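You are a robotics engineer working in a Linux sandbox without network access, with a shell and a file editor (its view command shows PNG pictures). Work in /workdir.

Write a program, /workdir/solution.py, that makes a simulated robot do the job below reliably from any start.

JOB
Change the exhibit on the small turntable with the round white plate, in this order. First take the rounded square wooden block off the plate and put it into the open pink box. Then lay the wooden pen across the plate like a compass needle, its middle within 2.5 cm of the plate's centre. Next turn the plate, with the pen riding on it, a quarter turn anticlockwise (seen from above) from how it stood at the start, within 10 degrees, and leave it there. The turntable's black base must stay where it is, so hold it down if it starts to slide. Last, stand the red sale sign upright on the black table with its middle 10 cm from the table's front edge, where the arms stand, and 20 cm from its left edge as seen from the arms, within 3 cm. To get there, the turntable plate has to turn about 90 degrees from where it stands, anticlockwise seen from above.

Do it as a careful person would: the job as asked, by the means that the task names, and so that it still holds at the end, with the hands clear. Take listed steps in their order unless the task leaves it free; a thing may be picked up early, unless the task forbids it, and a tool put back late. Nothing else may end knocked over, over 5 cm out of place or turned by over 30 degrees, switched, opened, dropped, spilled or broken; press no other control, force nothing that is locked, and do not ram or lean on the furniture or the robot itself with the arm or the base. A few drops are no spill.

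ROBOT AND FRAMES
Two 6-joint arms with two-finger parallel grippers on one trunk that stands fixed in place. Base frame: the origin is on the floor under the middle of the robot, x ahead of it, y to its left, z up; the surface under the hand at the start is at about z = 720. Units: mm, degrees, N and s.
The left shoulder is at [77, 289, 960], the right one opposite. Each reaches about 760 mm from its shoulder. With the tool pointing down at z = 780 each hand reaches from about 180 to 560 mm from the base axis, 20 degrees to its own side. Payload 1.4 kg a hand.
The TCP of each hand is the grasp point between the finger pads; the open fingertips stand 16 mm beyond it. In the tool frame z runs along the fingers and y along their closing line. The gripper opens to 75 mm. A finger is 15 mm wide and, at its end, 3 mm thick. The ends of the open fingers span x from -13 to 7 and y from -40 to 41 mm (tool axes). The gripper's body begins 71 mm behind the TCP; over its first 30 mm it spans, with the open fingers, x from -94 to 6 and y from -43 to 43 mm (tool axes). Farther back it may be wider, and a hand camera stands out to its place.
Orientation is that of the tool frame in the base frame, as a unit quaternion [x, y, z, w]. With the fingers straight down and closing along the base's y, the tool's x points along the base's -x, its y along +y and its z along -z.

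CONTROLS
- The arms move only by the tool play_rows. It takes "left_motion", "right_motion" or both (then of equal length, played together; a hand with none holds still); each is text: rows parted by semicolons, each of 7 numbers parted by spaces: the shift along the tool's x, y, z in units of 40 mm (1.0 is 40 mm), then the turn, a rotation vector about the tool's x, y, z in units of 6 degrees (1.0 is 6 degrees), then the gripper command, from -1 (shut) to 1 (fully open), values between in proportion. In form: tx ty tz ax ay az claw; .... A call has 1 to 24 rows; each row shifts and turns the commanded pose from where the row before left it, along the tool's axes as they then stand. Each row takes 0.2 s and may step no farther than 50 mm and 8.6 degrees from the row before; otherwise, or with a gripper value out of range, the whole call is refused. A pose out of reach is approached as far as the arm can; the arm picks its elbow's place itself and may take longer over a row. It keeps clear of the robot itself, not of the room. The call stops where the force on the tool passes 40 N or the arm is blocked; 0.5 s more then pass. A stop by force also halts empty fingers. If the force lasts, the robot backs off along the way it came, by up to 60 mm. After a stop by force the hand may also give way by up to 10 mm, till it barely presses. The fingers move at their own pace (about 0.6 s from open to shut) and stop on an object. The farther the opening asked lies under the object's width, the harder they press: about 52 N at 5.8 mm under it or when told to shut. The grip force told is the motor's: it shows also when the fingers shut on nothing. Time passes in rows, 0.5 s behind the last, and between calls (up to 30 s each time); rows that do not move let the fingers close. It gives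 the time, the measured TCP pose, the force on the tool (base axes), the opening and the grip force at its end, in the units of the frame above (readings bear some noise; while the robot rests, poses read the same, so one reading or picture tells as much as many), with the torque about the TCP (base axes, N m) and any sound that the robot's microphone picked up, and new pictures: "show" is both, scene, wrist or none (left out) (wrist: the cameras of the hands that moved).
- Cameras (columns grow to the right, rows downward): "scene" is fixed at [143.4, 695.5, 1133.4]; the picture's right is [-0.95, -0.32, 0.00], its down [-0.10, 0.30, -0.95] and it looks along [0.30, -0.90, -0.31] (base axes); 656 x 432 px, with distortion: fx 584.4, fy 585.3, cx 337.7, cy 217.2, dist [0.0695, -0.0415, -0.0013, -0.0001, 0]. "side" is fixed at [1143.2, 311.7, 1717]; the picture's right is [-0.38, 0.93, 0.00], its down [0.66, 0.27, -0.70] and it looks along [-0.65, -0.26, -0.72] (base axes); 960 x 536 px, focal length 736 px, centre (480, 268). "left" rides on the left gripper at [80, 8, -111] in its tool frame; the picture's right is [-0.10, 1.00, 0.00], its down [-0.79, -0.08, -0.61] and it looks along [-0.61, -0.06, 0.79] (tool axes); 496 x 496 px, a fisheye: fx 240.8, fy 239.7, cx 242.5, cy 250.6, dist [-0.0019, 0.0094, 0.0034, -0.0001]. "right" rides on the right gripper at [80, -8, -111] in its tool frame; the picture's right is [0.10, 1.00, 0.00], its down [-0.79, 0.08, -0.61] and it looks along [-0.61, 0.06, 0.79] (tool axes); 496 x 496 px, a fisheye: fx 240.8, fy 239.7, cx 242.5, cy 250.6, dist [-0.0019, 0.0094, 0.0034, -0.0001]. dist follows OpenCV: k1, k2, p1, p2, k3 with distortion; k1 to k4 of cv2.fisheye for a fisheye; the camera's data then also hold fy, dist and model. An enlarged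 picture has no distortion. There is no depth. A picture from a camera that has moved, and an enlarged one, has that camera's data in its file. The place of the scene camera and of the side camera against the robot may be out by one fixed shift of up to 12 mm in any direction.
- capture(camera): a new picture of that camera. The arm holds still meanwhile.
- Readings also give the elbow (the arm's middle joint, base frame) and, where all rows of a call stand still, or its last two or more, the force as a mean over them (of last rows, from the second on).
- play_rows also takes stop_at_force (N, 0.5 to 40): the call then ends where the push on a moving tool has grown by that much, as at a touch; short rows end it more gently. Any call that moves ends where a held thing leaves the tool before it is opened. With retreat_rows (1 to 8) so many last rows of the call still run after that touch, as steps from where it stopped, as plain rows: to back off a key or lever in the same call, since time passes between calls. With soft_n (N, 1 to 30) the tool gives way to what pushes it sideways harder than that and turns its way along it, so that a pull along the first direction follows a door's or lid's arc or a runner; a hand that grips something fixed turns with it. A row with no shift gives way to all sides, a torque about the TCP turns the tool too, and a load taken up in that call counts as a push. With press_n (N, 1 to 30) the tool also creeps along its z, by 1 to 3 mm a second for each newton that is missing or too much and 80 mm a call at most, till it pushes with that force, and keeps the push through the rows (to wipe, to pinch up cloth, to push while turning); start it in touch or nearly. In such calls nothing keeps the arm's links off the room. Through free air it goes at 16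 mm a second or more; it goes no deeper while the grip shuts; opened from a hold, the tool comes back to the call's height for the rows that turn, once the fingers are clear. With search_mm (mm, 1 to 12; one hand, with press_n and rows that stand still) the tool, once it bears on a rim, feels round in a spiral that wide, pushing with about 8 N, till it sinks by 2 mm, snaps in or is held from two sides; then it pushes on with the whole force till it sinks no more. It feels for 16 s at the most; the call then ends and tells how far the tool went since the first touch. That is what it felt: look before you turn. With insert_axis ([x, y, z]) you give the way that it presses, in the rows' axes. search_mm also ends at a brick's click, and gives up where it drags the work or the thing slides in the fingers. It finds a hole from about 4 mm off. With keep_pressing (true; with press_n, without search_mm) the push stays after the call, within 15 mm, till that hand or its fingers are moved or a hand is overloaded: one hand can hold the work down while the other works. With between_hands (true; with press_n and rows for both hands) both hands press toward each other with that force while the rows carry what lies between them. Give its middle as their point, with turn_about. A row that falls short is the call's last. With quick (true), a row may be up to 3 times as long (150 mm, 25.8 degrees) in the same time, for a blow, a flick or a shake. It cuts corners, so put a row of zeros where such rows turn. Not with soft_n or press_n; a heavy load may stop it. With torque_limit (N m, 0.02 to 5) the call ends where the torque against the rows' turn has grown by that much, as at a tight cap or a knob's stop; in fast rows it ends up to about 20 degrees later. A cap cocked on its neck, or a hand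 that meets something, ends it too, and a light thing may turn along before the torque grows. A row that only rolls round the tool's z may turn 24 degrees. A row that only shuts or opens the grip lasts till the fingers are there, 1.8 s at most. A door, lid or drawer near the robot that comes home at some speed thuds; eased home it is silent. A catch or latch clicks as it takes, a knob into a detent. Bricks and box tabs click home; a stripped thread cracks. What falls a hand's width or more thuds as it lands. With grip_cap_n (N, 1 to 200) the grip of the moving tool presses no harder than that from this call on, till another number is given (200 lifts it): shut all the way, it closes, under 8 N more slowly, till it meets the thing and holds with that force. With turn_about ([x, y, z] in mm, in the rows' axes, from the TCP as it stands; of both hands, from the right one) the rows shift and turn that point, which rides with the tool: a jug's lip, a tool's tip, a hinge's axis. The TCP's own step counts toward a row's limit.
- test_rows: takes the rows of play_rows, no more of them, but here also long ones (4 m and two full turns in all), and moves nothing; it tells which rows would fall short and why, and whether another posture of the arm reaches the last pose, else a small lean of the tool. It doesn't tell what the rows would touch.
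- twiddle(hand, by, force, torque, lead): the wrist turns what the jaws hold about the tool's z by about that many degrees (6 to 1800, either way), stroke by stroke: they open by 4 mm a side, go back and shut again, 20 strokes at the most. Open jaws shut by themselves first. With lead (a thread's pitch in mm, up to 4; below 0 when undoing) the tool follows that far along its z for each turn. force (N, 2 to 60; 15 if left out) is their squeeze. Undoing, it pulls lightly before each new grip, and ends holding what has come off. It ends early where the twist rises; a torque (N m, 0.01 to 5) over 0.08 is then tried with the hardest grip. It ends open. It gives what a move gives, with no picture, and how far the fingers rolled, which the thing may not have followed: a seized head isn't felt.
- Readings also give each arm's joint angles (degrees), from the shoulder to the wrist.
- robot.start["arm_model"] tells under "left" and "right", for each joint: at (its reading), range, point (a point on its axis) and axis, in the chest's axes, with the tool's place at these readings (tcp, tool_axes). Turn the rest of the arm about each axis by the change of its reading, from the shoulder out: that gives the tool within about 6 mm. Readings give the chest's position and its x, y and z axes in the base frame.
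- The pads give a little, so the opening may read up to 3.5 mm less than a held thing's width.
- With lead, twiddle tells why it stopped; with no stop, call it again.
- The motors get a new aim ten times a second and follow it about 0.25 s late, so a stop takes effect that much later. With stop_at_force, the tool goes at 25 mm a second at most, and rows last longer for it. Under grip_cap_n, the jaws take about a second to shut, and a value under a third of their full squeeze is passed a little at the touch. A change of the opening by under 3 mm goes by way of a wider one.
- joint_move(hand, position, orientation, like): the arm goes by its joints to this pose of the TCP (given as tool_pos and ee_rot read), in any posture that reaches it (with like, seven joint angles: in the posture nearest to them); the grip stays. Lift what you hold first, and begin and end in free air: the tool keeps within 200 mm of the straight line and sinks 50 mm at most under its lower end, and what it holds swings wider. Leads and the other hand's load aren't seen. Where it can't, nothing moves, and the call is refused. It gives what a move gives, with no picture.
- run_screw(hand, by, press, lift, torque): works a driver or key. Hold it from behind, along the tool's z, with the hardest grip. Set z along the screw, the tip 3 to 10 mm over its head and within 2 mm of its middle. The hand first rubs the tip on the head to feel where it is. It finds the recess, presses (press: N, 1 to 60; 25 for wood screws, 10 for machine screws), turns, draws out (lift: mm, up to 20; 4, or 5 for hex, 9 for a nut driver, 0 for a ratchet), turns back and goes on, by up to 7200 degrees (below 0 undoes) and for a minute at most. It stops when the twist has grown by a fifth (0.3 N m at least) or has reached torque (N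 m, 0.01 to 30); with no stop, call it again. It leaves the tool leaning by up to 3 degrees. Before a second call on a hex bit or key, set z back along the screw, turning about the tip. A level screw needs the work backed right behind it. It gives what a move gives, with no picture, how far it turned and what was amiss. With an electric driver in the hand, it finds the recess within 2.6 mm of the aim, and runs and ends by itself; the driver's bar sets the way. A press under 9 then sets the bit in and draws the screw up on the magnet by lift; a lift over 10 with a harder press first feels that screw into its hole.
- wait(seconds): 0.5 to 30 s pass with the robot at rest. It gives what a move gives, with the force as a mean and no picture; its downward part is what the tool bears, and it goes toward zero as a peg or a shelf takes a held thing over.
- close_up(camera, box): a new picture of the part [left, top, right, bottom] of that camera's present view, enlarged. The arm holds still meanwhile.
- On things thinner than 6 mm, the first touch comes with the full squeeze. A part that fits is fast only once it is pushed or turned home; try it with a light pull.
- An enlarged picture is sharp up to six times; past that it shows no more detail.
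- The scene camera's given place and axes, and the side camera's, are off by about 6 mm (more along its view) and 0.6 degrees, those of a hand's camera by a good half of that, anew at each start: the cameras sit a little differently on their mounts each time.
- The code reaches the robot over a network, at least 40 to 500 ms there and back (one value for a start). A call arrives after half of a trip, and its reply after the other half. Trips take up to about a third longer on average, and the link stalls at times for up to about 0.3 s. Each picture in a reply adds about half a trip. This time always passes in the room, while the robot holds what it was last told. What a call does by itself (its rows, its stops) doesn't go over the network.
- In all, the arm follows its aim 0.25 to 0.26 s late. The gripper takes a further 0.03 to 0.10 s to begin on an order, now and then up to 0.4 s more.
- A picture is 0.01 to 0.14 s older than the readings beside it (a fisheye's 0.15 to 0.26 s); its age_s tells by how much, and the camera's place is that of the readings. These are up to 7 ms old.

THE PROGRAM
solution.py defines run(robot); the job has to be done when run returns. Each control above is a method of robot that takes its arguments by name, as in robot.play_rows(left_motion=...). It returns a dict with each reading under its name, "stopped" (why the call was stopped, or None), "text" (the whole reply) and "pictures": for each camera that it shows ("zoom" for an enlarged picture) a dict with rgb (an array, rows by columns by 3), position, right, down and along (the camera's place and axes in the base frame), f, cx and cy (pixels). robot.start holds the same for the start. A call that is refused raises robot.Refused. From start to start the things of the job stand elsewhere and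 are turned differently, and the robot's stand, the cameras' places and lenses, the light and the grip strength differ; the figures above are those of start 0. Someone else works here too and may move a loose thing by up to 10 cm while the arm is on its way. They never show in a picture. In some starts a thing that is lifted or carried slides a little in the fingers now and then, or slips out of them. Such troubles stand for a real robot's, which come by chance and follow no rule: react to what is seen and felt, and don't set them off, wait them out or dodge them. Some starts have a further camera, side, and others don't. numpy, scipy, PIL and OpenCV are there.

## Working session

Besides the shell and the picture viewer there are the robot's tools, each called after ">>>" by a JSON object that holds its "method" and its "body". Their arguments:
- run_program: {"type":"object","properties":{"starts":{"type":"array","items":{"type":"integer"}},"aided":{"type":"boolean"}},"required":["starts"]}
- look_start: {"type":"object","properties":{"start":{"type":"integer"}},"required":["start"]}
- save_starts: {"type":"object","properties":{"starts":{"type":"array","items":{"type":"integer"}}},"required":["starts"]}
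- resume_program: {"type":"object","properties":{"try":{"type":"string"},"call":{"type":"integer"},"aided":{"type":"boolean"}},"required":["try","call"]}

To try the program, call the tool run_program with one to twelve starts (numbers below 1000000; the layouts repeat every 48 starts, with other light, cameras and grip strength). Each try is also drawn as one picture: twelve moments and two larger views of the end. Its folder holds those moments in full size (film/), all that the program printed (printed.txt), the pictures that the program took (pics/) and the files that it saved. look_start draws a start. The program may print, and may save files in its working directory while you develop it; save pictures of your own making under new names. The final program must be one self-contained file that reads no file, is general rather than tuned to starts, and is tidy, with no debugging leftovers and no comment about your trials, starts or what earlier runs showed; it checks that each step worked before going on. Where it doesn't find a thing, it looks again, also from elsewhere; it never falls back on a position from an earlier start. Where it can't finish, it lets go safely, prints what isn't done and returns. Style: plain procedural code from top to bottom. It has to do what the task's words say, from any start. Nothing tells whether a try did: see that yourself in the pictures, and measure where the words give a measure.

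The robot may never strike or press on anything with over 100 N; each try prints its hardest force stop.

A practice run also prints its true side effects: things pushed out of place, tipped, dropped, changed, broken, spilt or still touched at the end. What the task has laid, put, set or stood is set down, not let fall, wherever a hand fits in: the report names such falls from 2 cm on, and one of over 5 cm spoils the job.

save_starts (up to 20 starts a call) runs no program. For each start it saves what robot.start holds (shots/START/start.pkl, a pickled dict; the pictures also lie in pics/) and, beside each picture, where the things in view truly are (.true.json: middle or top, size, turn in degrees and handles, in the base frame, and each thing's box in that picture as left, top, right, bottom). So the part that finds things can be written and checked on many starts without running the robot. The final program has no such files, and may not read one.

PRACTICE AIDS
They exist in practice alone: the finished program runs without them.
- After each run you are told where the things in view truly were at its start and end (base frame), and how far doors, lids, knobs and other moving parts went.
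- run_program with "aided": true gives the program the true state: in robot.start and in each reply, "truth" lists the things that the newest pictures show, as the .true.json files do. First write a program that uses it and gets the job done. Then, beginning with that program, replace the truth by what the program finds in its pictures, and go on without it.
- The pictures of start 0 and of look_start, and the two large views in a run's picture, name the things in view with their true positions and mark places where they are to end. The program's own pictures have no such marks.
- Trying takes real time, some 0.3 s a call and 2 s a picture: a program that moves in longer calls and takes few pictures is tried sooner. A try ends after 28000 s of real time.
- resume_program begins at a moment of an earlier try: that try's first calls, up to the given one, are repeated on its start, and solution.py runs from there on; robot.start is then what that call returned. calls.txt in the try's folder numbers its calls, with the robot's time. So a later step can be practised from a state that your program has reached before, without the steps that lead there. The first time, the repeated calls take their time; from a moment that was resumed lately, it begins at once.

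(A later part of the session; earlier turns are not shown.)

>>> {"method": "run_program", "body": {"starts": [1056,1057,1058,1059,1060,1061,1062,1063,1064,1065,1066,1067], "aided": false}}

```text
start 1056: the program ran to its end; ended at 189 s after 128 calls; force stops 0; side effects: none; picture: runs/045_start1056/film.png
truly, at the start (base frame, mm): wooden soap bar middle [430.0, -60.0, 782.0], turned -90.0 degrees; gift box top [357.0, -353.0, 724.0], turned 156.0 degrees; wooden pen middle [468.0, 128.0, 741.0], turned 0.0 degrees; show turntable top top [430.0, -50.0, 762.0], turned -90.0 degrees; turntable plate middle [430.0, -50.0, 758.0], turned to 0.0 degrees (shut 0.0, open 360.0); sale sign middle [600.0, -12.0, 805.0], turned -90.0 degrees; display table front strip top [355.0, -300.0, 720.0], turned -90.0 degrees; show turntable middle [411.0, -50.0, 736.0], turned -90.0 degrees; turntable key middle [318.0, -50.0, 745.0], slid to -0.0 (shut 0.0, open 3.0); gift box middle [357.0, -353.0, 746.0], turned 156.0 degrees; near case latch middle [683.0, -324.0, 888.0], turned to 176.0 degrees (shut 0.0, open 176.0)
truly, at the end (base frame, mm): wooden soap bar middle [354.0, -355.0, 743.0], turned 175.0 degrees; gift box top [357.0, -353.0, 724.0], turned 156.0 degrees; wooden pen middle [428.0, -52.0, 783.0], turned 41.0 degrees; show turntable top top [430.0, -50.0, 762.0], turned 0.0 degrees; turntable plate middle [430.0, -50.0, 758.0], turned to 90.4 degrees (shut 0.0, open 360.0); sale sign middle [315.0, 164.0, 805.0], turned -83.0 degrees; display table front strip top [355.0, -300.0, 720.0], turned -90.0 degrees; show turntable middle [411.0, -50.0, 736.0], turned -90.0 degrees; gift box middle [357.0, -353.0, 746.0], turned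 156.0 degrees; turntable key middle [318.0, -50.0, 745.0], slid to -0.0 (shut 0.0, open 3.0); near case latch middle [683.0, -324.0, 888.0], turned to 176.0 degrees (shut 0.0, open 176.0); near stay arm middle [538.0, -694.0, 982.0], turned to -0.0 degrees (shut -4.0, open 175.0)
truly, parts that move: turntable plate turns from 0 (shut) to 360 (open) degrees: 0 at the start, -7.2 to 90.4 on the way, 90.4 at the end; turntable key slides from 0 (shut) to 3 (open) mm: -0 at the start, -0 to -0 on the way, -0 at the end; near case latch turns from 0 (shut) to 176 (open) degrees: 176 at the start, 176 to 176 on the way, 176 at the end; near stay arm turns from -4 (shut) to 175 (open) degrees: -0 at the start, -0 to -0 on the way, -0 at the end
done

start 1057: the program ran to its end; ended at 192 s after 134 calls; force stops 0; side effects: none; picture: runs/045_start1057/film.png
truly, at the start (base frame, mm): wooden soap bar middle [430.0, -60.0, 782.0], turned -90.0 degrees; gift box top [384.0, -394.0, 724.0], turned -29.0 degrees; wooden pen middle [434.0, 246.0, 741.0], turned 0.0 degrees; show turntable top top [430.0, -50.0, 762.0], turned -90.0 degrees; turntable plate middle [430.0, -50.0, 758.0], turned to 0.0 degrees (shut 0.0, open 360.0); sale sign middle [569.0, -31.0, 805.0], turned -90.0 degrees; display table front strip top [355.0, -300.0, 720.0], turned -90.0 degrees; show turntable middle [411.0, -50.0, 736.0], turned -90.0 degrees; turntable key middle [318.0, -50.0, 745.0], slid to -0.0 (shut 0.0, open 3.0); gift box middle [384.0, -394.0, 746.0], turned -29.0 degrees; near case latch middle [683.0, -324.0, 888.0], turned to 176.0 degrees (shut 0.0, open 176.0)
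truly, at the end (base frame, mm): wooden soap bar middle [382.0, -396.0, 743.0], turned 173.0 degrees; gift box top [385.0, -394.0, 724.0], turned -29.0 degrees; wooden pen middle [429.0, -50.0, 783.0], turned 49.0 degrees; show turntable top top [430.0, -50.0, 762.0], turned 1.0 degrees; turntable plate middle [430.0, -50.0, 758.0], turned to 90.9 degrees (shut 0.0, open 360.0); sale sign middle [320.0, 168.0, 805.0], turned -91.0 degrees; display table front strip top [355.0, -300.0, 720.0], turned -90.0 degrees; show turntable middle [411.0, -50.0, 736.0], turned -90.0 degrees; gift box middle [385.0, -394.0, 746.0], turned -29.0 degrees; turntable key middle [318.0, -50.0, 745.0], slid to -0.0 (shut 0.0, open 3.0); near case latch middle [683.0, -324.0, 888.0], turned to 176.0 degrees (shut 0.0, open 176.0); near stay arm middle [538.0, -694.0, 982.0], turned to -0.0 degrees (shut -4.0, open 175.0)
truly, parts that move: turntable plate turns from 0 (shut) to 360 (open) degrees: 0 at the start, -6.4 to 90.9 on the way, 90.9 at the end; turntable key slides from 0 (shut) to 3 (open) mm: -0 at the start, -0 to -0 on the way, -0 at the end; near case latch turns from 0 (shut) to 176 (open) degrees: 176 at the start, 176 to 176 on the way, 176 at the end; near stay arm turns from -4 (shut) to 175 (open) degrees: -0 at the start, -0 to -0 on the way, -0 at the end
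done

start 1058: the program ran to its end; ended at 278 s after 146 calls; force stops 0; side effects: none; picture: runs/045_start1058/film.png
truly, at the start (base frame, mm): wooden soap bar middle [430.0, -10.0, 782.0], turned -90.0 degrees; gift box top [304.0, -289.0, 724.0], turned 44.0 degrees; wooden pen middle [317.0, 143.0, 741.0], turned 0.0 degrees; show turntable top top [430.0, 0.0, 762.0], turned -90.0 degrees; turntable plate middle [430.0, 0.0, 758.0], turned to 0.0 degrees (shut 0.0, open 360.0); sale sign middle [606.0, -13.0, 805.0], turned -90.0 degrees; display table front strip top [355.0, -250.0, 720.0], turned -90.0 degrees; show turntable middle [411.0, 0.0, 736.0], turned -90.0 degrees; gift box middle [304.0, -289.0, 746.0], turned 44.0 degrees; turntable key middle [318.0, 0.0, 745.0], slid to -0.0 (shut 0.0, open 3.0); near case latch middle [683.0, -274.0, 888.0], turned to 176.0 degrees (shut 0.0, open 176.0); wooden screwdriver middle [726.0, -395.0, 925.0], turned 180.0 degrees; large wooden spanner middle [737.0, -468.0, 931.0], turned 1.0 degrees
truly, at the end (base frame, mm): wooden soap bar middle [303.0, -292.0, 743.0], turned -115.0 degrees; gift box top [304.0, -289.0, 724.0], turned 44.0 degrees; wooden pen middle [428.0, -1.0, 783.0], turned 36.0 degrees; show turntable top top [430.0, 0.0, 762.0], turned -2.0 degrees; turntable plate middle [430.0, 0.0, 758.0], turned to 88.2 degrees (shut 0.0, open 360.0); sale sign middle [309.0, 225.0, 805.0], turned -74.0 degrees; display table front strip top [355.0, -250.0, 720.0], turned -90.0 degrees; show turntable middle [411.0, 0.0, 736.0], turned -90.0 degrees; gift box middle [304.0, -289.0, 746.0], turned 44.0 degrees; near case latch middle [683.0, -274.0, 888.0],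 turned to 176.0 degrees (shut 0.0, open 176.0); turntable key middle [318.0, 0.0, 745.0], slid to -0.0 (shut 0.0, open 3.0); near stay arm middle [538.0, -644.0, 982.0], turned to -0.0 degrees (shut -4.0, open 175.0); wooden perfume bottle middle [656.0, -604.0, 928.0], turned 92.0 degrees
truly, parts that move: turntable plate turns from 0 (shut) to 360 (open) degrees: 0 at the start, -2.5 to 88.2 on the way, 88.2 at the end; turntable key slides from 0 (shut) to 3 (open) mm: -0 at the start, -0 to -0 on the way, -0 at the end; near case latch turns from 0 (shut) to 176 (open) degrees: 176 at the start, 176 to 176 on the way, 176 at the end; near stay arm turns from -4 (shut) to 175 (open) degrees: -0 at the start, -0 to -0 on the way, -0 at the end
setback: the fingers missed the pen
done

start 1059: the program ran to its end; ended at 232 s after 148 calls; force stops 0; side effects: none; picture: runs/045_start1059/film.png
truly, at the start (base frame, mm): wooden soap bar middle [430.0, -110.0, 782.0], turned -90.0 degrees; gift box top [337.0, -400.0, 724.0], turned -5.0 degrees; wooden pen middle [321.0, 122.0, 741.0], turned 0.0 degrees; show turntable top top [430.0, -100.0, 762.0], turned -90.0 degrees; turntable plate middle [430.0, -100.0, 758.0], turned to 0.0 degrees (shut 0.0, open 360.0); sale sign middle [672.0, 37.0, 805.0], turned -90.0 degrees; display table front strip top [355.0, -350.0, 720.0], turned -90.0 degrees; show turntable middle [411.0, -100.0, 736.0], turned -90.0 degrees; turntable key middle [318.0, -100.0, 745.0], slid to -0.0 (shut 0.0, open 3.0); gift box middle [337.0, -400.0, 746.0], turned -5.0 degrees; near case latch middle [683.0, -374.0, 888.0], turned to 176.0 degrees (shut 0.0, open 176.0)
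truly, at the end (base frame, mm): wooden soap bar middle [335.0, -402.0, 743.0], turned -156.0 degrees; gift box top [337.0, -400.0, 724.0], turned -5.0 degrees; wooden pen middle [432.0, -99.0, 783.0], turned -137.0 degrees; show turntable top top [430.0, -100.0, 762.0], turned 2.0 degrees; turntable plate middle [430.0, -100.0, 758.0], turned to 91.8 degrees (shut 0.0, open 360.0); sale sign middle [312.0, 126.0, 805.0], turned -89.0 degrees; display table front strip top [355.0, -350.0, 720.0], turned -90.0 degrees; show turntable middle [411.0, -100.0, 736.0], turned -90.0 degrees; gift box middle [337.0, -400.0, 746.0], turned -5.0 degrees; turntable key middle [318.0, -100.0, 745.0], slid to -0.0 (shut 0.0, open 3.0); near case latch middle [683.0, -374.0, 888.0], turned to 176.0 degrees (shut 0.0, open 176.0)
truly, parts that move: turntable plate turns from 0 (shut) to 360 (open) degrees: 0 at the start, -6 to 91.8 on the way, 91.8 at the end; turntable key slides from 0 (shut) to 3 (open) mm: -0 at the start, -0 to -0 on the way, -0 at the end; near case latch turns from 0 (shut) to 176 (open) degrees: 176 at the start, 176 to 176 on the way, 176 at the end; near stay arm turns from -4 (shut) to 175 (open) degrees: -0 at the start, -0 to -0 on the way, -0 at the end
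done

start 1060: the program ran to its end; ended at 268 s after 178 calls; force stops 0; side effects: none; picture: runs/045_start1060/film.png
truly, at the start (base frame, mm): wooden soap bar middle [430.0, -10.0, 782.0], turned -90.0 degrees; gift box top [289.0, -322.0, 724.0], turned -33.0 degrees; wooden pen middle [397.0, 124.0, 741.0], turned 0.0 degrees; show turntable top top [430.0, 0.0, 762.0], turned -90.0 degrees; turntable plate middle [430.0, 0.0, 758.0], turned to 0.0 degrees (shut 0.0, open 360.0); sale sign middle [651.0, -20.0, 805.0], turned -90.0 degrees; display table front strip top [355.0, -250.0, 720.0], turned -90.0 degrees; show turntable middle [411.0, 0.0, 736.0], turned -90.0 degrees; turntable key middle [318.0, 0.0, 745.0], slid to -0.0 (shut 0.0, open 3.0); gift box middle [289.0, -322.0, 746.0], turned -33.0 degrees; near case latch middle [683.0, -274.0, 888.0], turned to 176.0 degrees (shut 0.0, open 176.0)
truly, at the end (base frame, mm): wooden soap bar middle [290.0, -321.0, 743.0], turned 105.0 degrees; gift box top [289.0, -322.0, 724.0], turned -33.0 degrees; wooden pen middle [429.0, -1.0, 783.0], turned 49.0 degrees; show turntable top top [430.0, 0.0, 762.0], turned 0.0 degrees; turntable plate middle [430.0, 0.0, 758.0], turned to 90.5 degrees (shut 0.0, open 360.0); sale sign middle [313.0, 232.0, 805.0], turned -90.0 degrees; display table front strip top [355.0, -250.0, 720.0], turned -90.0 degrees; show turntable middle [411.0, 0.0, 736.0], turned -90.0 degrees; gift box middle [289.0, -322.0, 746.0], turned -33.0 degrees; near case latch middle [683.0, -274.0, 888.0], turned to 176.0 degrees (shut 0.0, open 176.0); turntable key middle [318.0, 0.0, 745.0], slid to -0.0 (shut 0.0, open 3.0); near stay arm middle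 [538.0, -644.0, 982.0], turned to -0.0 degrees (shut -4.0, open 175.0); wooden perfume bottle middle [656.0, -604.0, 928.0], turned 92.0 degrees; large wooden spanner middle [737.0, -468.0, 931.0], turned 1.0 degrees
truly, parts that move: turntable plate turns from 0 (shut) to 360 (open) degrees: 0 at the start, -0.8 to 90.5 on the way, 90.5 at the end; turntable key slides from 0 (shut) to 3 (open) mm: -0 at the start, -0 to -0 on the way, -0 at the end; near case latch turns from 0 (shut) to 176 (open) degrees: 176 at the start, 176 to 176 on the way, 176 at the end; near stay arm turns from -4 (shut) to 175 (open) degrees: -0 at the start, -0 to -0 on the way, -0 at the end
setback: the sign isn't at its place, facing the front
done

start 1061: the program ran to its end; ended at 198 s after 129 calls; force stops 0; side effects: none; picture: runs/045_start1061/film.png
truly, at the start (base frame, mm): wooden soap bar middle [430.0, -60.0, 782.0], turned -90.0 degrees; gift box top [345.0, -305.0, 724.0], turned 115.0 degrees; wooden pen middle [371.0, 240.0, 741.0], turned 0.0 degrees; show turntable top top [430.0, -50.0, 762.0], turned -90.0 degrees; turntable plate middle [430.0, -50.0, 758.0], turned to 0.0 degrees (shut 0.0, open 360.0); sale sign middle [662.0, 78.0, 805.0], turned -90.0 degrees; display table front strip top [355.0, -300.0, 720.0], turned -90.0 degrees; show turntable middle [411.0, -50.0, 736.0], turned -90.0 degrees; turntable key middle [318.0, -50.0, 745.0], slid to -0.0 (shut 0.0, open 3.0); gift box middle [345.0, -305.0, 746.0], turned 115.0 degrees; near case latch middle [683.0, -324.0, 888.0], turned to 176.0 degrees (shut 0.0, open 176.0)
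truly, at the end (base frame, mm): wooden soap bar middle [342.0, -306.0, 743.0], turned 180.0 degrees; gift box top [345.0, -305.0, 724.0], turned 115.0 degrees; wooden pen middle [428.0, -49.0, 783.0], turned 41.0 degrees; show turntable top top [430.0, -50.0, 762.0], turned 1.0 degrees; turntable plate middle [430.0, -50.0, 758.0], turned to 91.3 degrees (shut 0.0, open 360.0); sale sign middle [309.0, 186.0, 805.0], turned -89.0 degrees; display table front strip top [355.0, -300.0, 720.0], turned -90.0 degrees; show turntable middle [411.0, -50.0, 736.0], turned -90.0 degrees; gift box middle [345.0, -305.0, 746.0], turned 115.0 degrees; turntable key middle [318.0, -50.0, 745.0], slid to -0.0 (shut 0.0, open 3.0); near case latch middle [683.0, -324.0, 888.0], turned to 176.0 degrees (shut 0.0, open 176.0); near stay arm middle [538.0, -694.0, 982.0], turned to -0.0 degrees (shut -4.0, open 175.0)
truly, parts that move: turntable plate turns from 0 (shut) to 360 (open) degrees: 0 at the start, -6.6 to 91.3 on the way, 91.3 at the end; turntable key slides from 0 (shut) to 3 (open) mm: -0 at the start, -0 to -0 on the way, -0 at the end; near case latch turns from 0 (shut) to 176 (open) degrees: 176 at the start, 176 to 176 on the way, 176 at the end; near stay arm turns from -4 (shut) to 175 (open) degrees: -0 at the start, -0 to -0 on the way, -0 at the end
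done

start 1062: the program ran to its end; ended at 234 s after 153 calls; force stops 0; side effects: none; picture: runs/045_start1062/film.png
truly, at the start (base frame, mm): wooden soap bar middle [430.0, -60.0, 782.0], turned -90.0 degrees; gift box top [360.0, -344.0, 724.0], turned 148.0 degrees; wooden pen middle [330.0, 190.0, 741.0], turned 0.0 degrees; show turntable top top [430.0, -50.0, 762.0], turned -90.0 degrees; turntable plate middle [430.0, -50.0, 758.0], turned to 0.0 degrees (shut 0.0, open 360.0); sale sign middle [529.0, 103.0, 805.0], turned -90.0 degrees; display table front strip top [355.0, -300.0, 720.0], turned -90.0 degrees; show turntable middle [411.0, -50.0, 736.0], turned -90.0 degrees; turntable key middle [318.0, -50.0, 745.0], slid to -0.0 (shut 0.0, open 3.0); gift box middle [360.0, -344.0, 746.0], turned 148.0 degrees; near case latch middle [683.0, -324.0, 888.0], turned to 176.0 degrees (shut 0.0, open 176.0)
truly, at the end (base frame, mm): wooden soap bar middle [356.0, -346.0, 743.0], turned 176.0 degrees; gift box top [360.0, -344.0, 724.0], turned 148.0 degrees; wooden pen middle [429.0, -51.0, 783.0], turned 45.0 degrees; show turntable top top [430.0, -50.0, 762.0], turned 1.0 degrees; turntable plate middle [430.0, -50.0, 758.0], turned to 91.5 degrees (shut 0.0, open 360.0); sale sign middle [313.0, 170.0, 805.0], turned -90.0 degrees; display table front strip top [355.0, -300.0, 720.0], turned -90.0 degrees; show turntable middle [411.0, -50.0, 736.0], turned -90.0 degrees; gift box middle [360.0, -344.0, 746.0], turned 148.0 degrees; turntable key middle [318.0, -50.0, 745.0], slid to -0.0 (shut 0.0, open 3.0); near case latch middle [683.0, -324.0, 888.0], turned to 176.0 degrees (shut 0.0, open 176.0);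 near stay arm middle [538.0, -694.0, 982.0], turned to -0.0 degrees (shut -4.0, open 175.0)
truly, parts that move: turntable plate turns from 0 (shut) to 360 (open) degrees: 0 at the start, -4.7 to 91.5 on the way, 91.5 at the end; turntable key slides from 0 (shut) to 3 (open) mm: -0 at the start, -0 to -0 on the way, -0 at the end; near case latch turns from 0 (shut) to 176 (open) degrees: 176 at the start, 176 to 176 on the way, 176 at the end; near stay arm turns from -4 (shut) to 175 (open) degrees: -0 at the start, -0 to -0 on the way, -0 at the end
setback: the fingers missed the block
done

start 1063: the program ran to its end; ended at 199 s after 137 calls; force stops 0; side effects: none; picture: runs/045_start1063/film.png
truly, at the start (base frame, mm): wooden soap bar middle [430.0, -60.0, 782.0], turned -90.0 degrees; gift box top [288.0, -247.0, 724.0], turned 169.0 degrees; wooden pen middle [457.0, 219.0, 741.0], turned 0.0 degrees; show turntable top top [430.0, -50.0, 762.0], turned -90.0 degrees; turntable plate middle [430.0, -50.0, 758.0], turned to 0.0 degrees (shut 0.0, open 360.0); sale sign middle [559.0, 141.0, 805.0], turned -90.0 degrees; display table front strip top [355.0, -300.0, 720.0], turned -90.0 degrees; show turntable middle [411.0, -50.0, 736.0], turned -90.0 degrees; turntable key middle [318.0, -50.0, 745.0], slid to -0.0 (shut 0.0, open 3.0); gift box middle [288.0, -247.0, 746.0], turned 169.0 degrees; near case latch middle [683.0, -324.0, 888.0], turned to 176.0 degrees (shut 0.0, open 176.0)
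truly, at the end (base frame, mm): wooden soap bar middle [290.0, -251.0, 743.0], turned -107.0 degrees; gift box top [288.0, -247.0, 724.0], turned 169.0 degrees; wooden pen middle [427.0, -52.0, 783.0], turned 47.0 degrees; show turntable top top [430.0, -50.0, 762.0], turned 2.0 degrees; turntable plate middle [430.0, -50.0, 758.0], turned to 92.0 degrees (shut 0.0, open 360.0); sale sign middle [313.0, 173.0, 805.0], turned -90.0 degrees; display table front strip top [355.0, -300.0, 720.0], turned -90.0 degrees; show turntable middle [411.0, -50.0, 736.0], turned -90.0 degrees; gift box middle [288.0, -247.0, 746.0], turned 169.0 degrees; turntable key middle [318.0, -50.0, 745.0], slid to -0.0 (shut 0.0, open 3.0); near case latch middle [683.0, -324.0, 888.0], turned to 176.0 degrees (shut 0.0, open 176.0); near stay arm middle [538.0, -694.0, 982.0], turned to -0.0 degrees (shut -4.0, open 175.0)
truly, parts that move: turntable plate turns from 0 (shut) to 360 (open) degrees: 0 at the start, -2.9 to 92.2 on the way, 92 at the end; turntable key slides from 0 (shut) to 3 (open) mm: -0 at the start, -0 to -0 on the way, -0 at the end; near case latch turns from 0 (shut) to 176 (open) degrees: 176 at the start, 176 to 176 on the way, 176 at the end; near stay arm turns from -4 (shut) to 175 (open) degrees: -0 at the start, -0 to -0 on the way, -0 at the end
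done

start 1064: the program ran to its end; ended at 339 s after 193 calls; force stops 0; side effects: none; picture: runs/045_start1064/film.png
truly, at the start (base frame, mm): wooden soap bar middle [480.0, -10.0, 782.0], turned -90.0 degrees; gift box top [431.0, -166.0, 724.0], turned -178.0 degrees; wooden pen middle [425.0, 148.0, 741.0], turned 0.0 degrees; show turntable top top [480.0, 0.0, 762.0], turned -90.0 degrees; turntable plate middle [480.0, 0.0, 758.0], turned to 0.0 degrees (shut 0.0, open 360.0); sale sign middle [748.0, 127.0, 805.0], turned -90.0 degrees; display table front strip top [405.0, -250.0, 720.0], turned -90.0 degrees; show turntable middle [461.0, 0.0, 736.0], turned -90.0 degrees; turntable key middle [368.0, 0.0, 745.0], slid to -0.0 (shut 0.0, open 3.0); gift box middle [431.0, -166.0, 746.0], turned -178.0 degrees; near case latch middle [733.0, -274.0, 888.0], turned to 176.0 degrees (shut 0.0, open 176.0)
truly, at the end (base frame, mm): wooden soap bar middle [428.0, -169.0, 743.0], turned -170.0 degrees; gift box top [431.0, -166.0, 724.0], turned -178.0 degrees; wooden pen middle [479.0, 0.0, 783.0], turned 54.0 degrees; show turntable top top [480.0, 0.0, 762.0], turned 0.0 degrees; turntable plate middle [480.0, 0.0, 758.0], turned to 90.4 degrees (shut 0.0, open 360.0); sale sign middle [360.0, 231.0, 805.0], turned -89.0 degrees; display table front strip top [405.0, -250.0, 720.0], turned -90.0 degrees; show turntable middle [461.0, 0.0, 736.0], turned -90.0 degrees; gift box middle [431.0, -166.0, 746.0], turned -178.0 degrees; turntable key middle [368.0, 0.0, 745.0], slid to -0.0 (shut 0.0, open 3.0); near stay arm middle [588.0, -644.0, 982.0], turned to -0.0 degrees (shut -4.0, open 175.0); near case latch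 middle [733.0, -274.0, 888.0], turned to 176.0 degrees (shut 0.0, open 176.0)
truly, parts that move: turntable plate turns from 0 (shut) to 360 (open) degrees: 0 at the start, -2.8 to 90.6 on the way, 90.4 at the end; turntable key slides from 0 (shut) to 3 (open) mm: -0 at the start, -0 to -0 on the way, -0 at the end; near case latch turns from 0 (shut) to 176 (open) degrees: 176 at the start, 176 to 176 on the way, 176 at the end; near stay arm turns from -4 (shut) to 175 (open) degrees: -0 at the start, -0 to -0 on the way, -0 at the end
setback: the fingers missed the block
setback: the sign isn't at its place, facing the front
done

start 1065: the program ran to its end; ended at 273 s after 159 calls; force stops 0; side effects: none; picture: runs/045_start1065/film.png
truly, at the start (base frame, mm): wooden soap bar middle [430.0, 40.0, 782.0], turned -90.0 degrees; gift box top [303.0, -279.0, 724.0], turned -140.0 degrees; wooden pen middle [352.0, 179.0, 741.0], turned 0.0 degrees; show turntable top top [430.0, 50.0, 762.0], turned -90.0 degrees; turntable plate middle [430.0, 50.0, 758.0], turned to 0.0 degrees (shut 0.0, open 360.0); sale sign middle [714.0, 154.0, 805.0], turned -90.0 degrees; display table front strip top [355.0, -200.0, 720.0], turned -90.0 degrees; show turntable middle [411.0, 50.0, 736.0], turned -90.0 degrees; turntable key middle [318.0, 50.0, 745.0], slid to -0.0 (shut 0.0, open 3.0); gift box middle [303.0, -279.0, 746.0], turned -140.0 degrees; near case latch middle [683.0, -224.0, 888.0], turned to 176.0 degrees (shut 0.0, open 176.0)
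truly, at the end (base frame, mm): wooden soap bar middle [303.0, -284.0, 743.0], turned -113.0 degrees; gift box top [303.0, -279.0, 724.0], turned -140.0 degrees; wooden pen middle [431.0, 48.0, 783.0], turned 51.0 degrees; show turntable top top [430.0, 50.0, 762.0], turned 0.0 degrees; turntable plate middle [430.0, 50.0, 758.0], turned to 90.2 degrees (shut 0.0, open 360.0); sale sign middle [304.0, 275.0, 805.0], turned -68.0 degrees; display table front strip top [355.0, -200.0, 720.0], turned -90.0 degrees; show turntable middle [411.0, 50.0, 736.0], turned -90.0 degrees; gift box middle [303.0, -279.0, 746.0], turned -140.0 degrees; turntable key middle [318.0, 50.0, 745.0], slid to -0.0 (shut 0.0, open 3.0); near stay arm middle [538.0, -594.0, 982.0], turned to -0.0 degrees (shut -4.0, open 175.0); near case latch middle [683.0, -224.0, 888.0], turned to 176.0 degrees (shut 0.0, open 176.0); wooden perfume bottle middle [657.0, -554.0, 928.0], turned 92.0 degrees; large wooden spanner middle [738.0, -418.0, 931.0], turned 1.0 degrees; perfume bottle cap middle [657.0, -591.0, 916.0], turned 90.0 degrees; wooden screwdriver middle [726.0, -345.0, 925.0], turned 180.0 degrees
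truly, parts that move: turntable plate turns from 0 (shut) to 360 (open) degrees: 0 at the start, -1.2 to 90.2 on the way, 90.2 at the end; turntable key slides from 0 (shut) to 3 (open) mm: -0 at the start, -0 to -0 on the way, -0 at the end; near case latch turns from 0 (shut) to 176 (open) degrees: 176 at the start, 176 to 176 on the way, 176 at the end; near stay arm turns from -4 (shut) to 175 (open) degrees: -0 at the start, -0 to -0 on the way, -0 at the end
setback: the fingers missed the block
done

start 1066: the program ran to its end; ended at 232 s after 138 calls; force stops 0; side effects: none; picture: runs/045_start1066/film.png
truly, at the start (base frame, mm): wooden soap bar middle [430.0, -10.0, 782.0], turned -90.0 degrees; gift box top [363.0, -225.0, 724.0], turned 159.0 degrees; wooden pen middle [474.0, 145.0, 741.0], turned 0.0 degrees; show turntable top top [430.0, 0.0, 762.0], turned -90.0 degrees; turntable plate middle [430.0, 0.0, 758.0], turned to 0.0 degrees (shut 0.0, open 360.0); sale sign middle [719.0, 94.0, 805.0], turned -90.0 degrees; display table front strip top [355.0, -250.0, 720.0], turned -90.0 degrees; show turntable middle [411.0, 0.0, 736.0], turned -90.0 degrees; gift box middle [363.0, -225.0, 746.0], turned 159.0 degrees; turntable key middle [318.0, 0.0, 745.0], slid to -0.0 (shut 0.0, open 3.0); near case latch middle [683.0, -274.0, 888.0], turned to 176.0 degrees (shut 0.0, open 176.0)
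truly, at the end (base frame, mm): wooden soap bar middle [358.0, -226.0, 743.0], turned -177.0 degrees; gift box top [363.0, -225.0, 724.0], turned 159.0 degrees; wooden pen middle [425.0, -2.0, 783.0], turned 55.0 degrees; show turntable top top [430.0, 0.0, 762.0], turned 1.0 degrees; turntable plate middle [430.0, 0.0, 758.0], turned to 91.2 degrees (shut 0.0, open 360.0); sale sign middle [315.0, 212.0, 805.0], turned -75.0 degrees; display table front strip top [355.0, -250.0, 720.0], turned -90.0 degrees; show turntable middle [411.0, 0.0, 736.0], turned -90.0 degrees; gift box middle [363.0, -225.0, 746.0], turned 159.0 degrees; near case latch middle [683.0, -274.0, 888.0], turned to 176.0 degrees (shut 0.0, open 176.0); turntable key middle [318.0, 0.0, 745.0], slid to -0.0 (shut 0.0, open 3.0); near stay arm middle [538.0, -644.0, 982.0], turned to -0.0 degrees (shut -4.0, open 175.0); wooden perfume bottle middle [656.0, -604.0, 928.0], turned 92.0 degrees; large wooden spanner middle [737.0, -468.0, 931.0], turned 1.0 degrees
truly, parts that move: turntable plate turns from 0 (shut) to 360 (open) degrees: 0 at the start, -1.7 to 91.2 on the way, 91.2 at the end; turntable key slides from 0 (shut) to 3 (open) mm: -0 at the start, -0 to -0 on the way, -0 at the end; near case latch turns from 0 (shut) to 176 (open) degrees: 176 at the start, 176 to 176 on the way, 176 at the end; near stay arm turns from -4 (shut) to 175 (open) degrees: -0 at the start, -0 to -0 on the way, -0 at the end
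done

start 1067: the program ran to its end; ended at 191 s after 133 calls; force stops 0; side effects: none; picture: runs/045_start1067/film.png
truly, at the start (base frame, mm): wooden soap bar middle [430.0, -60.0, 782.0], turned -90.0 degrees; gift box top [442.0, -230.0, 724.0], turned -176.0 degrees; wooden pen middle [486.0, 221.0, 741.0], turned 0.0 degrees; show turntable top top [430.0, -50.0, 762.0], turned -90.0 degrees; turntable plate middle [430.0, -50.0, 758.0], turned to 0.0 degrees (shut 0.0, open 360.0); sale sign middle [670.0, 161.0, 805.0], turned -90.0 degrees; display table front strip top [355.0, -300.0, 720.0], turned -90.0 degrees; show turntable middle [411.0, -50.0, 736.0], turned -90.0 degrees; turntable key middle [318.0, -50.0, 745.0], slid to -0.0 (shut 0.0, open 3.0); near stay arm middle [538.0, -694.0, 982.0], turned to -0.0 degrees (shut -4.0, open 175.0); gift box middle [442.0, -230.0, 746.0], turned -176.0 degrees; wooden perfume bottle middle [656.0, -654.0, 928.0], turned 92.0 degrees; near case latch middle [683.0, -324.0, 888.0], turned to 176.0 degrees (shut 0.0, open 176.0)
truly, at the end (base frame, mm): wooden soap bar middle [442.0, -231.0, 743.0], turned -177.0 degrees; gift box top [442.0, -230.0, 724.0], turned -176.0 degrees; wooden pen middle [429.0, -51.0, 783.0], turned 40.0 degrees; show turntable top top [430.0, -50.0, 762.0], turned -1.0 degrees; turntable plate middle [430.0, -50.0, 758.0], turned to 88.6 degrees (shut 0.0, open 360.0); sale sign middle [314.0, 175.0, 805.0], turned -90.0 degrees; display table front strip top [355.0, -300.0, 720.0], turned -90.0 degrees; show turntable middle [411.0, -50.0, 736.0], turned -90.0 degrees; gift box middle [442.0, -230.0, 746.0], turned -176.0 degrees;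 turntable key middle [318.0, -50.0, 745.0], slid to -0.0 (shut 0.0, open 3.0); near case latch middle [683.0, -324.0, 888.0], turned to 176.0 degrees (shut 0.0, open 176.0); near stay arm middle [538.0, -694.0, 982.0], turned to -0.0 degrees (shut -4.0, open 175.0)
truly, parts that move: turntable plate turns from 0 (shut) to 360 (open) degrees: 0 at the start, -5.7 to 88.6 on the way, 88.6 at the end; turntable key slides from 0 (shut) to 3 (open) mm: -0 at the start, -0 to -0 on the way, -0 at the end; near stay arm turns from -4 (shut) to 175 (open) degrees: -0 at the start, -0 to -0 on the way, -0 at the end; near case latch turns from 0 (shut) to 176 (open) degrees: 176 at the start, 176 to 176 on the way, 176 at the end
done
```

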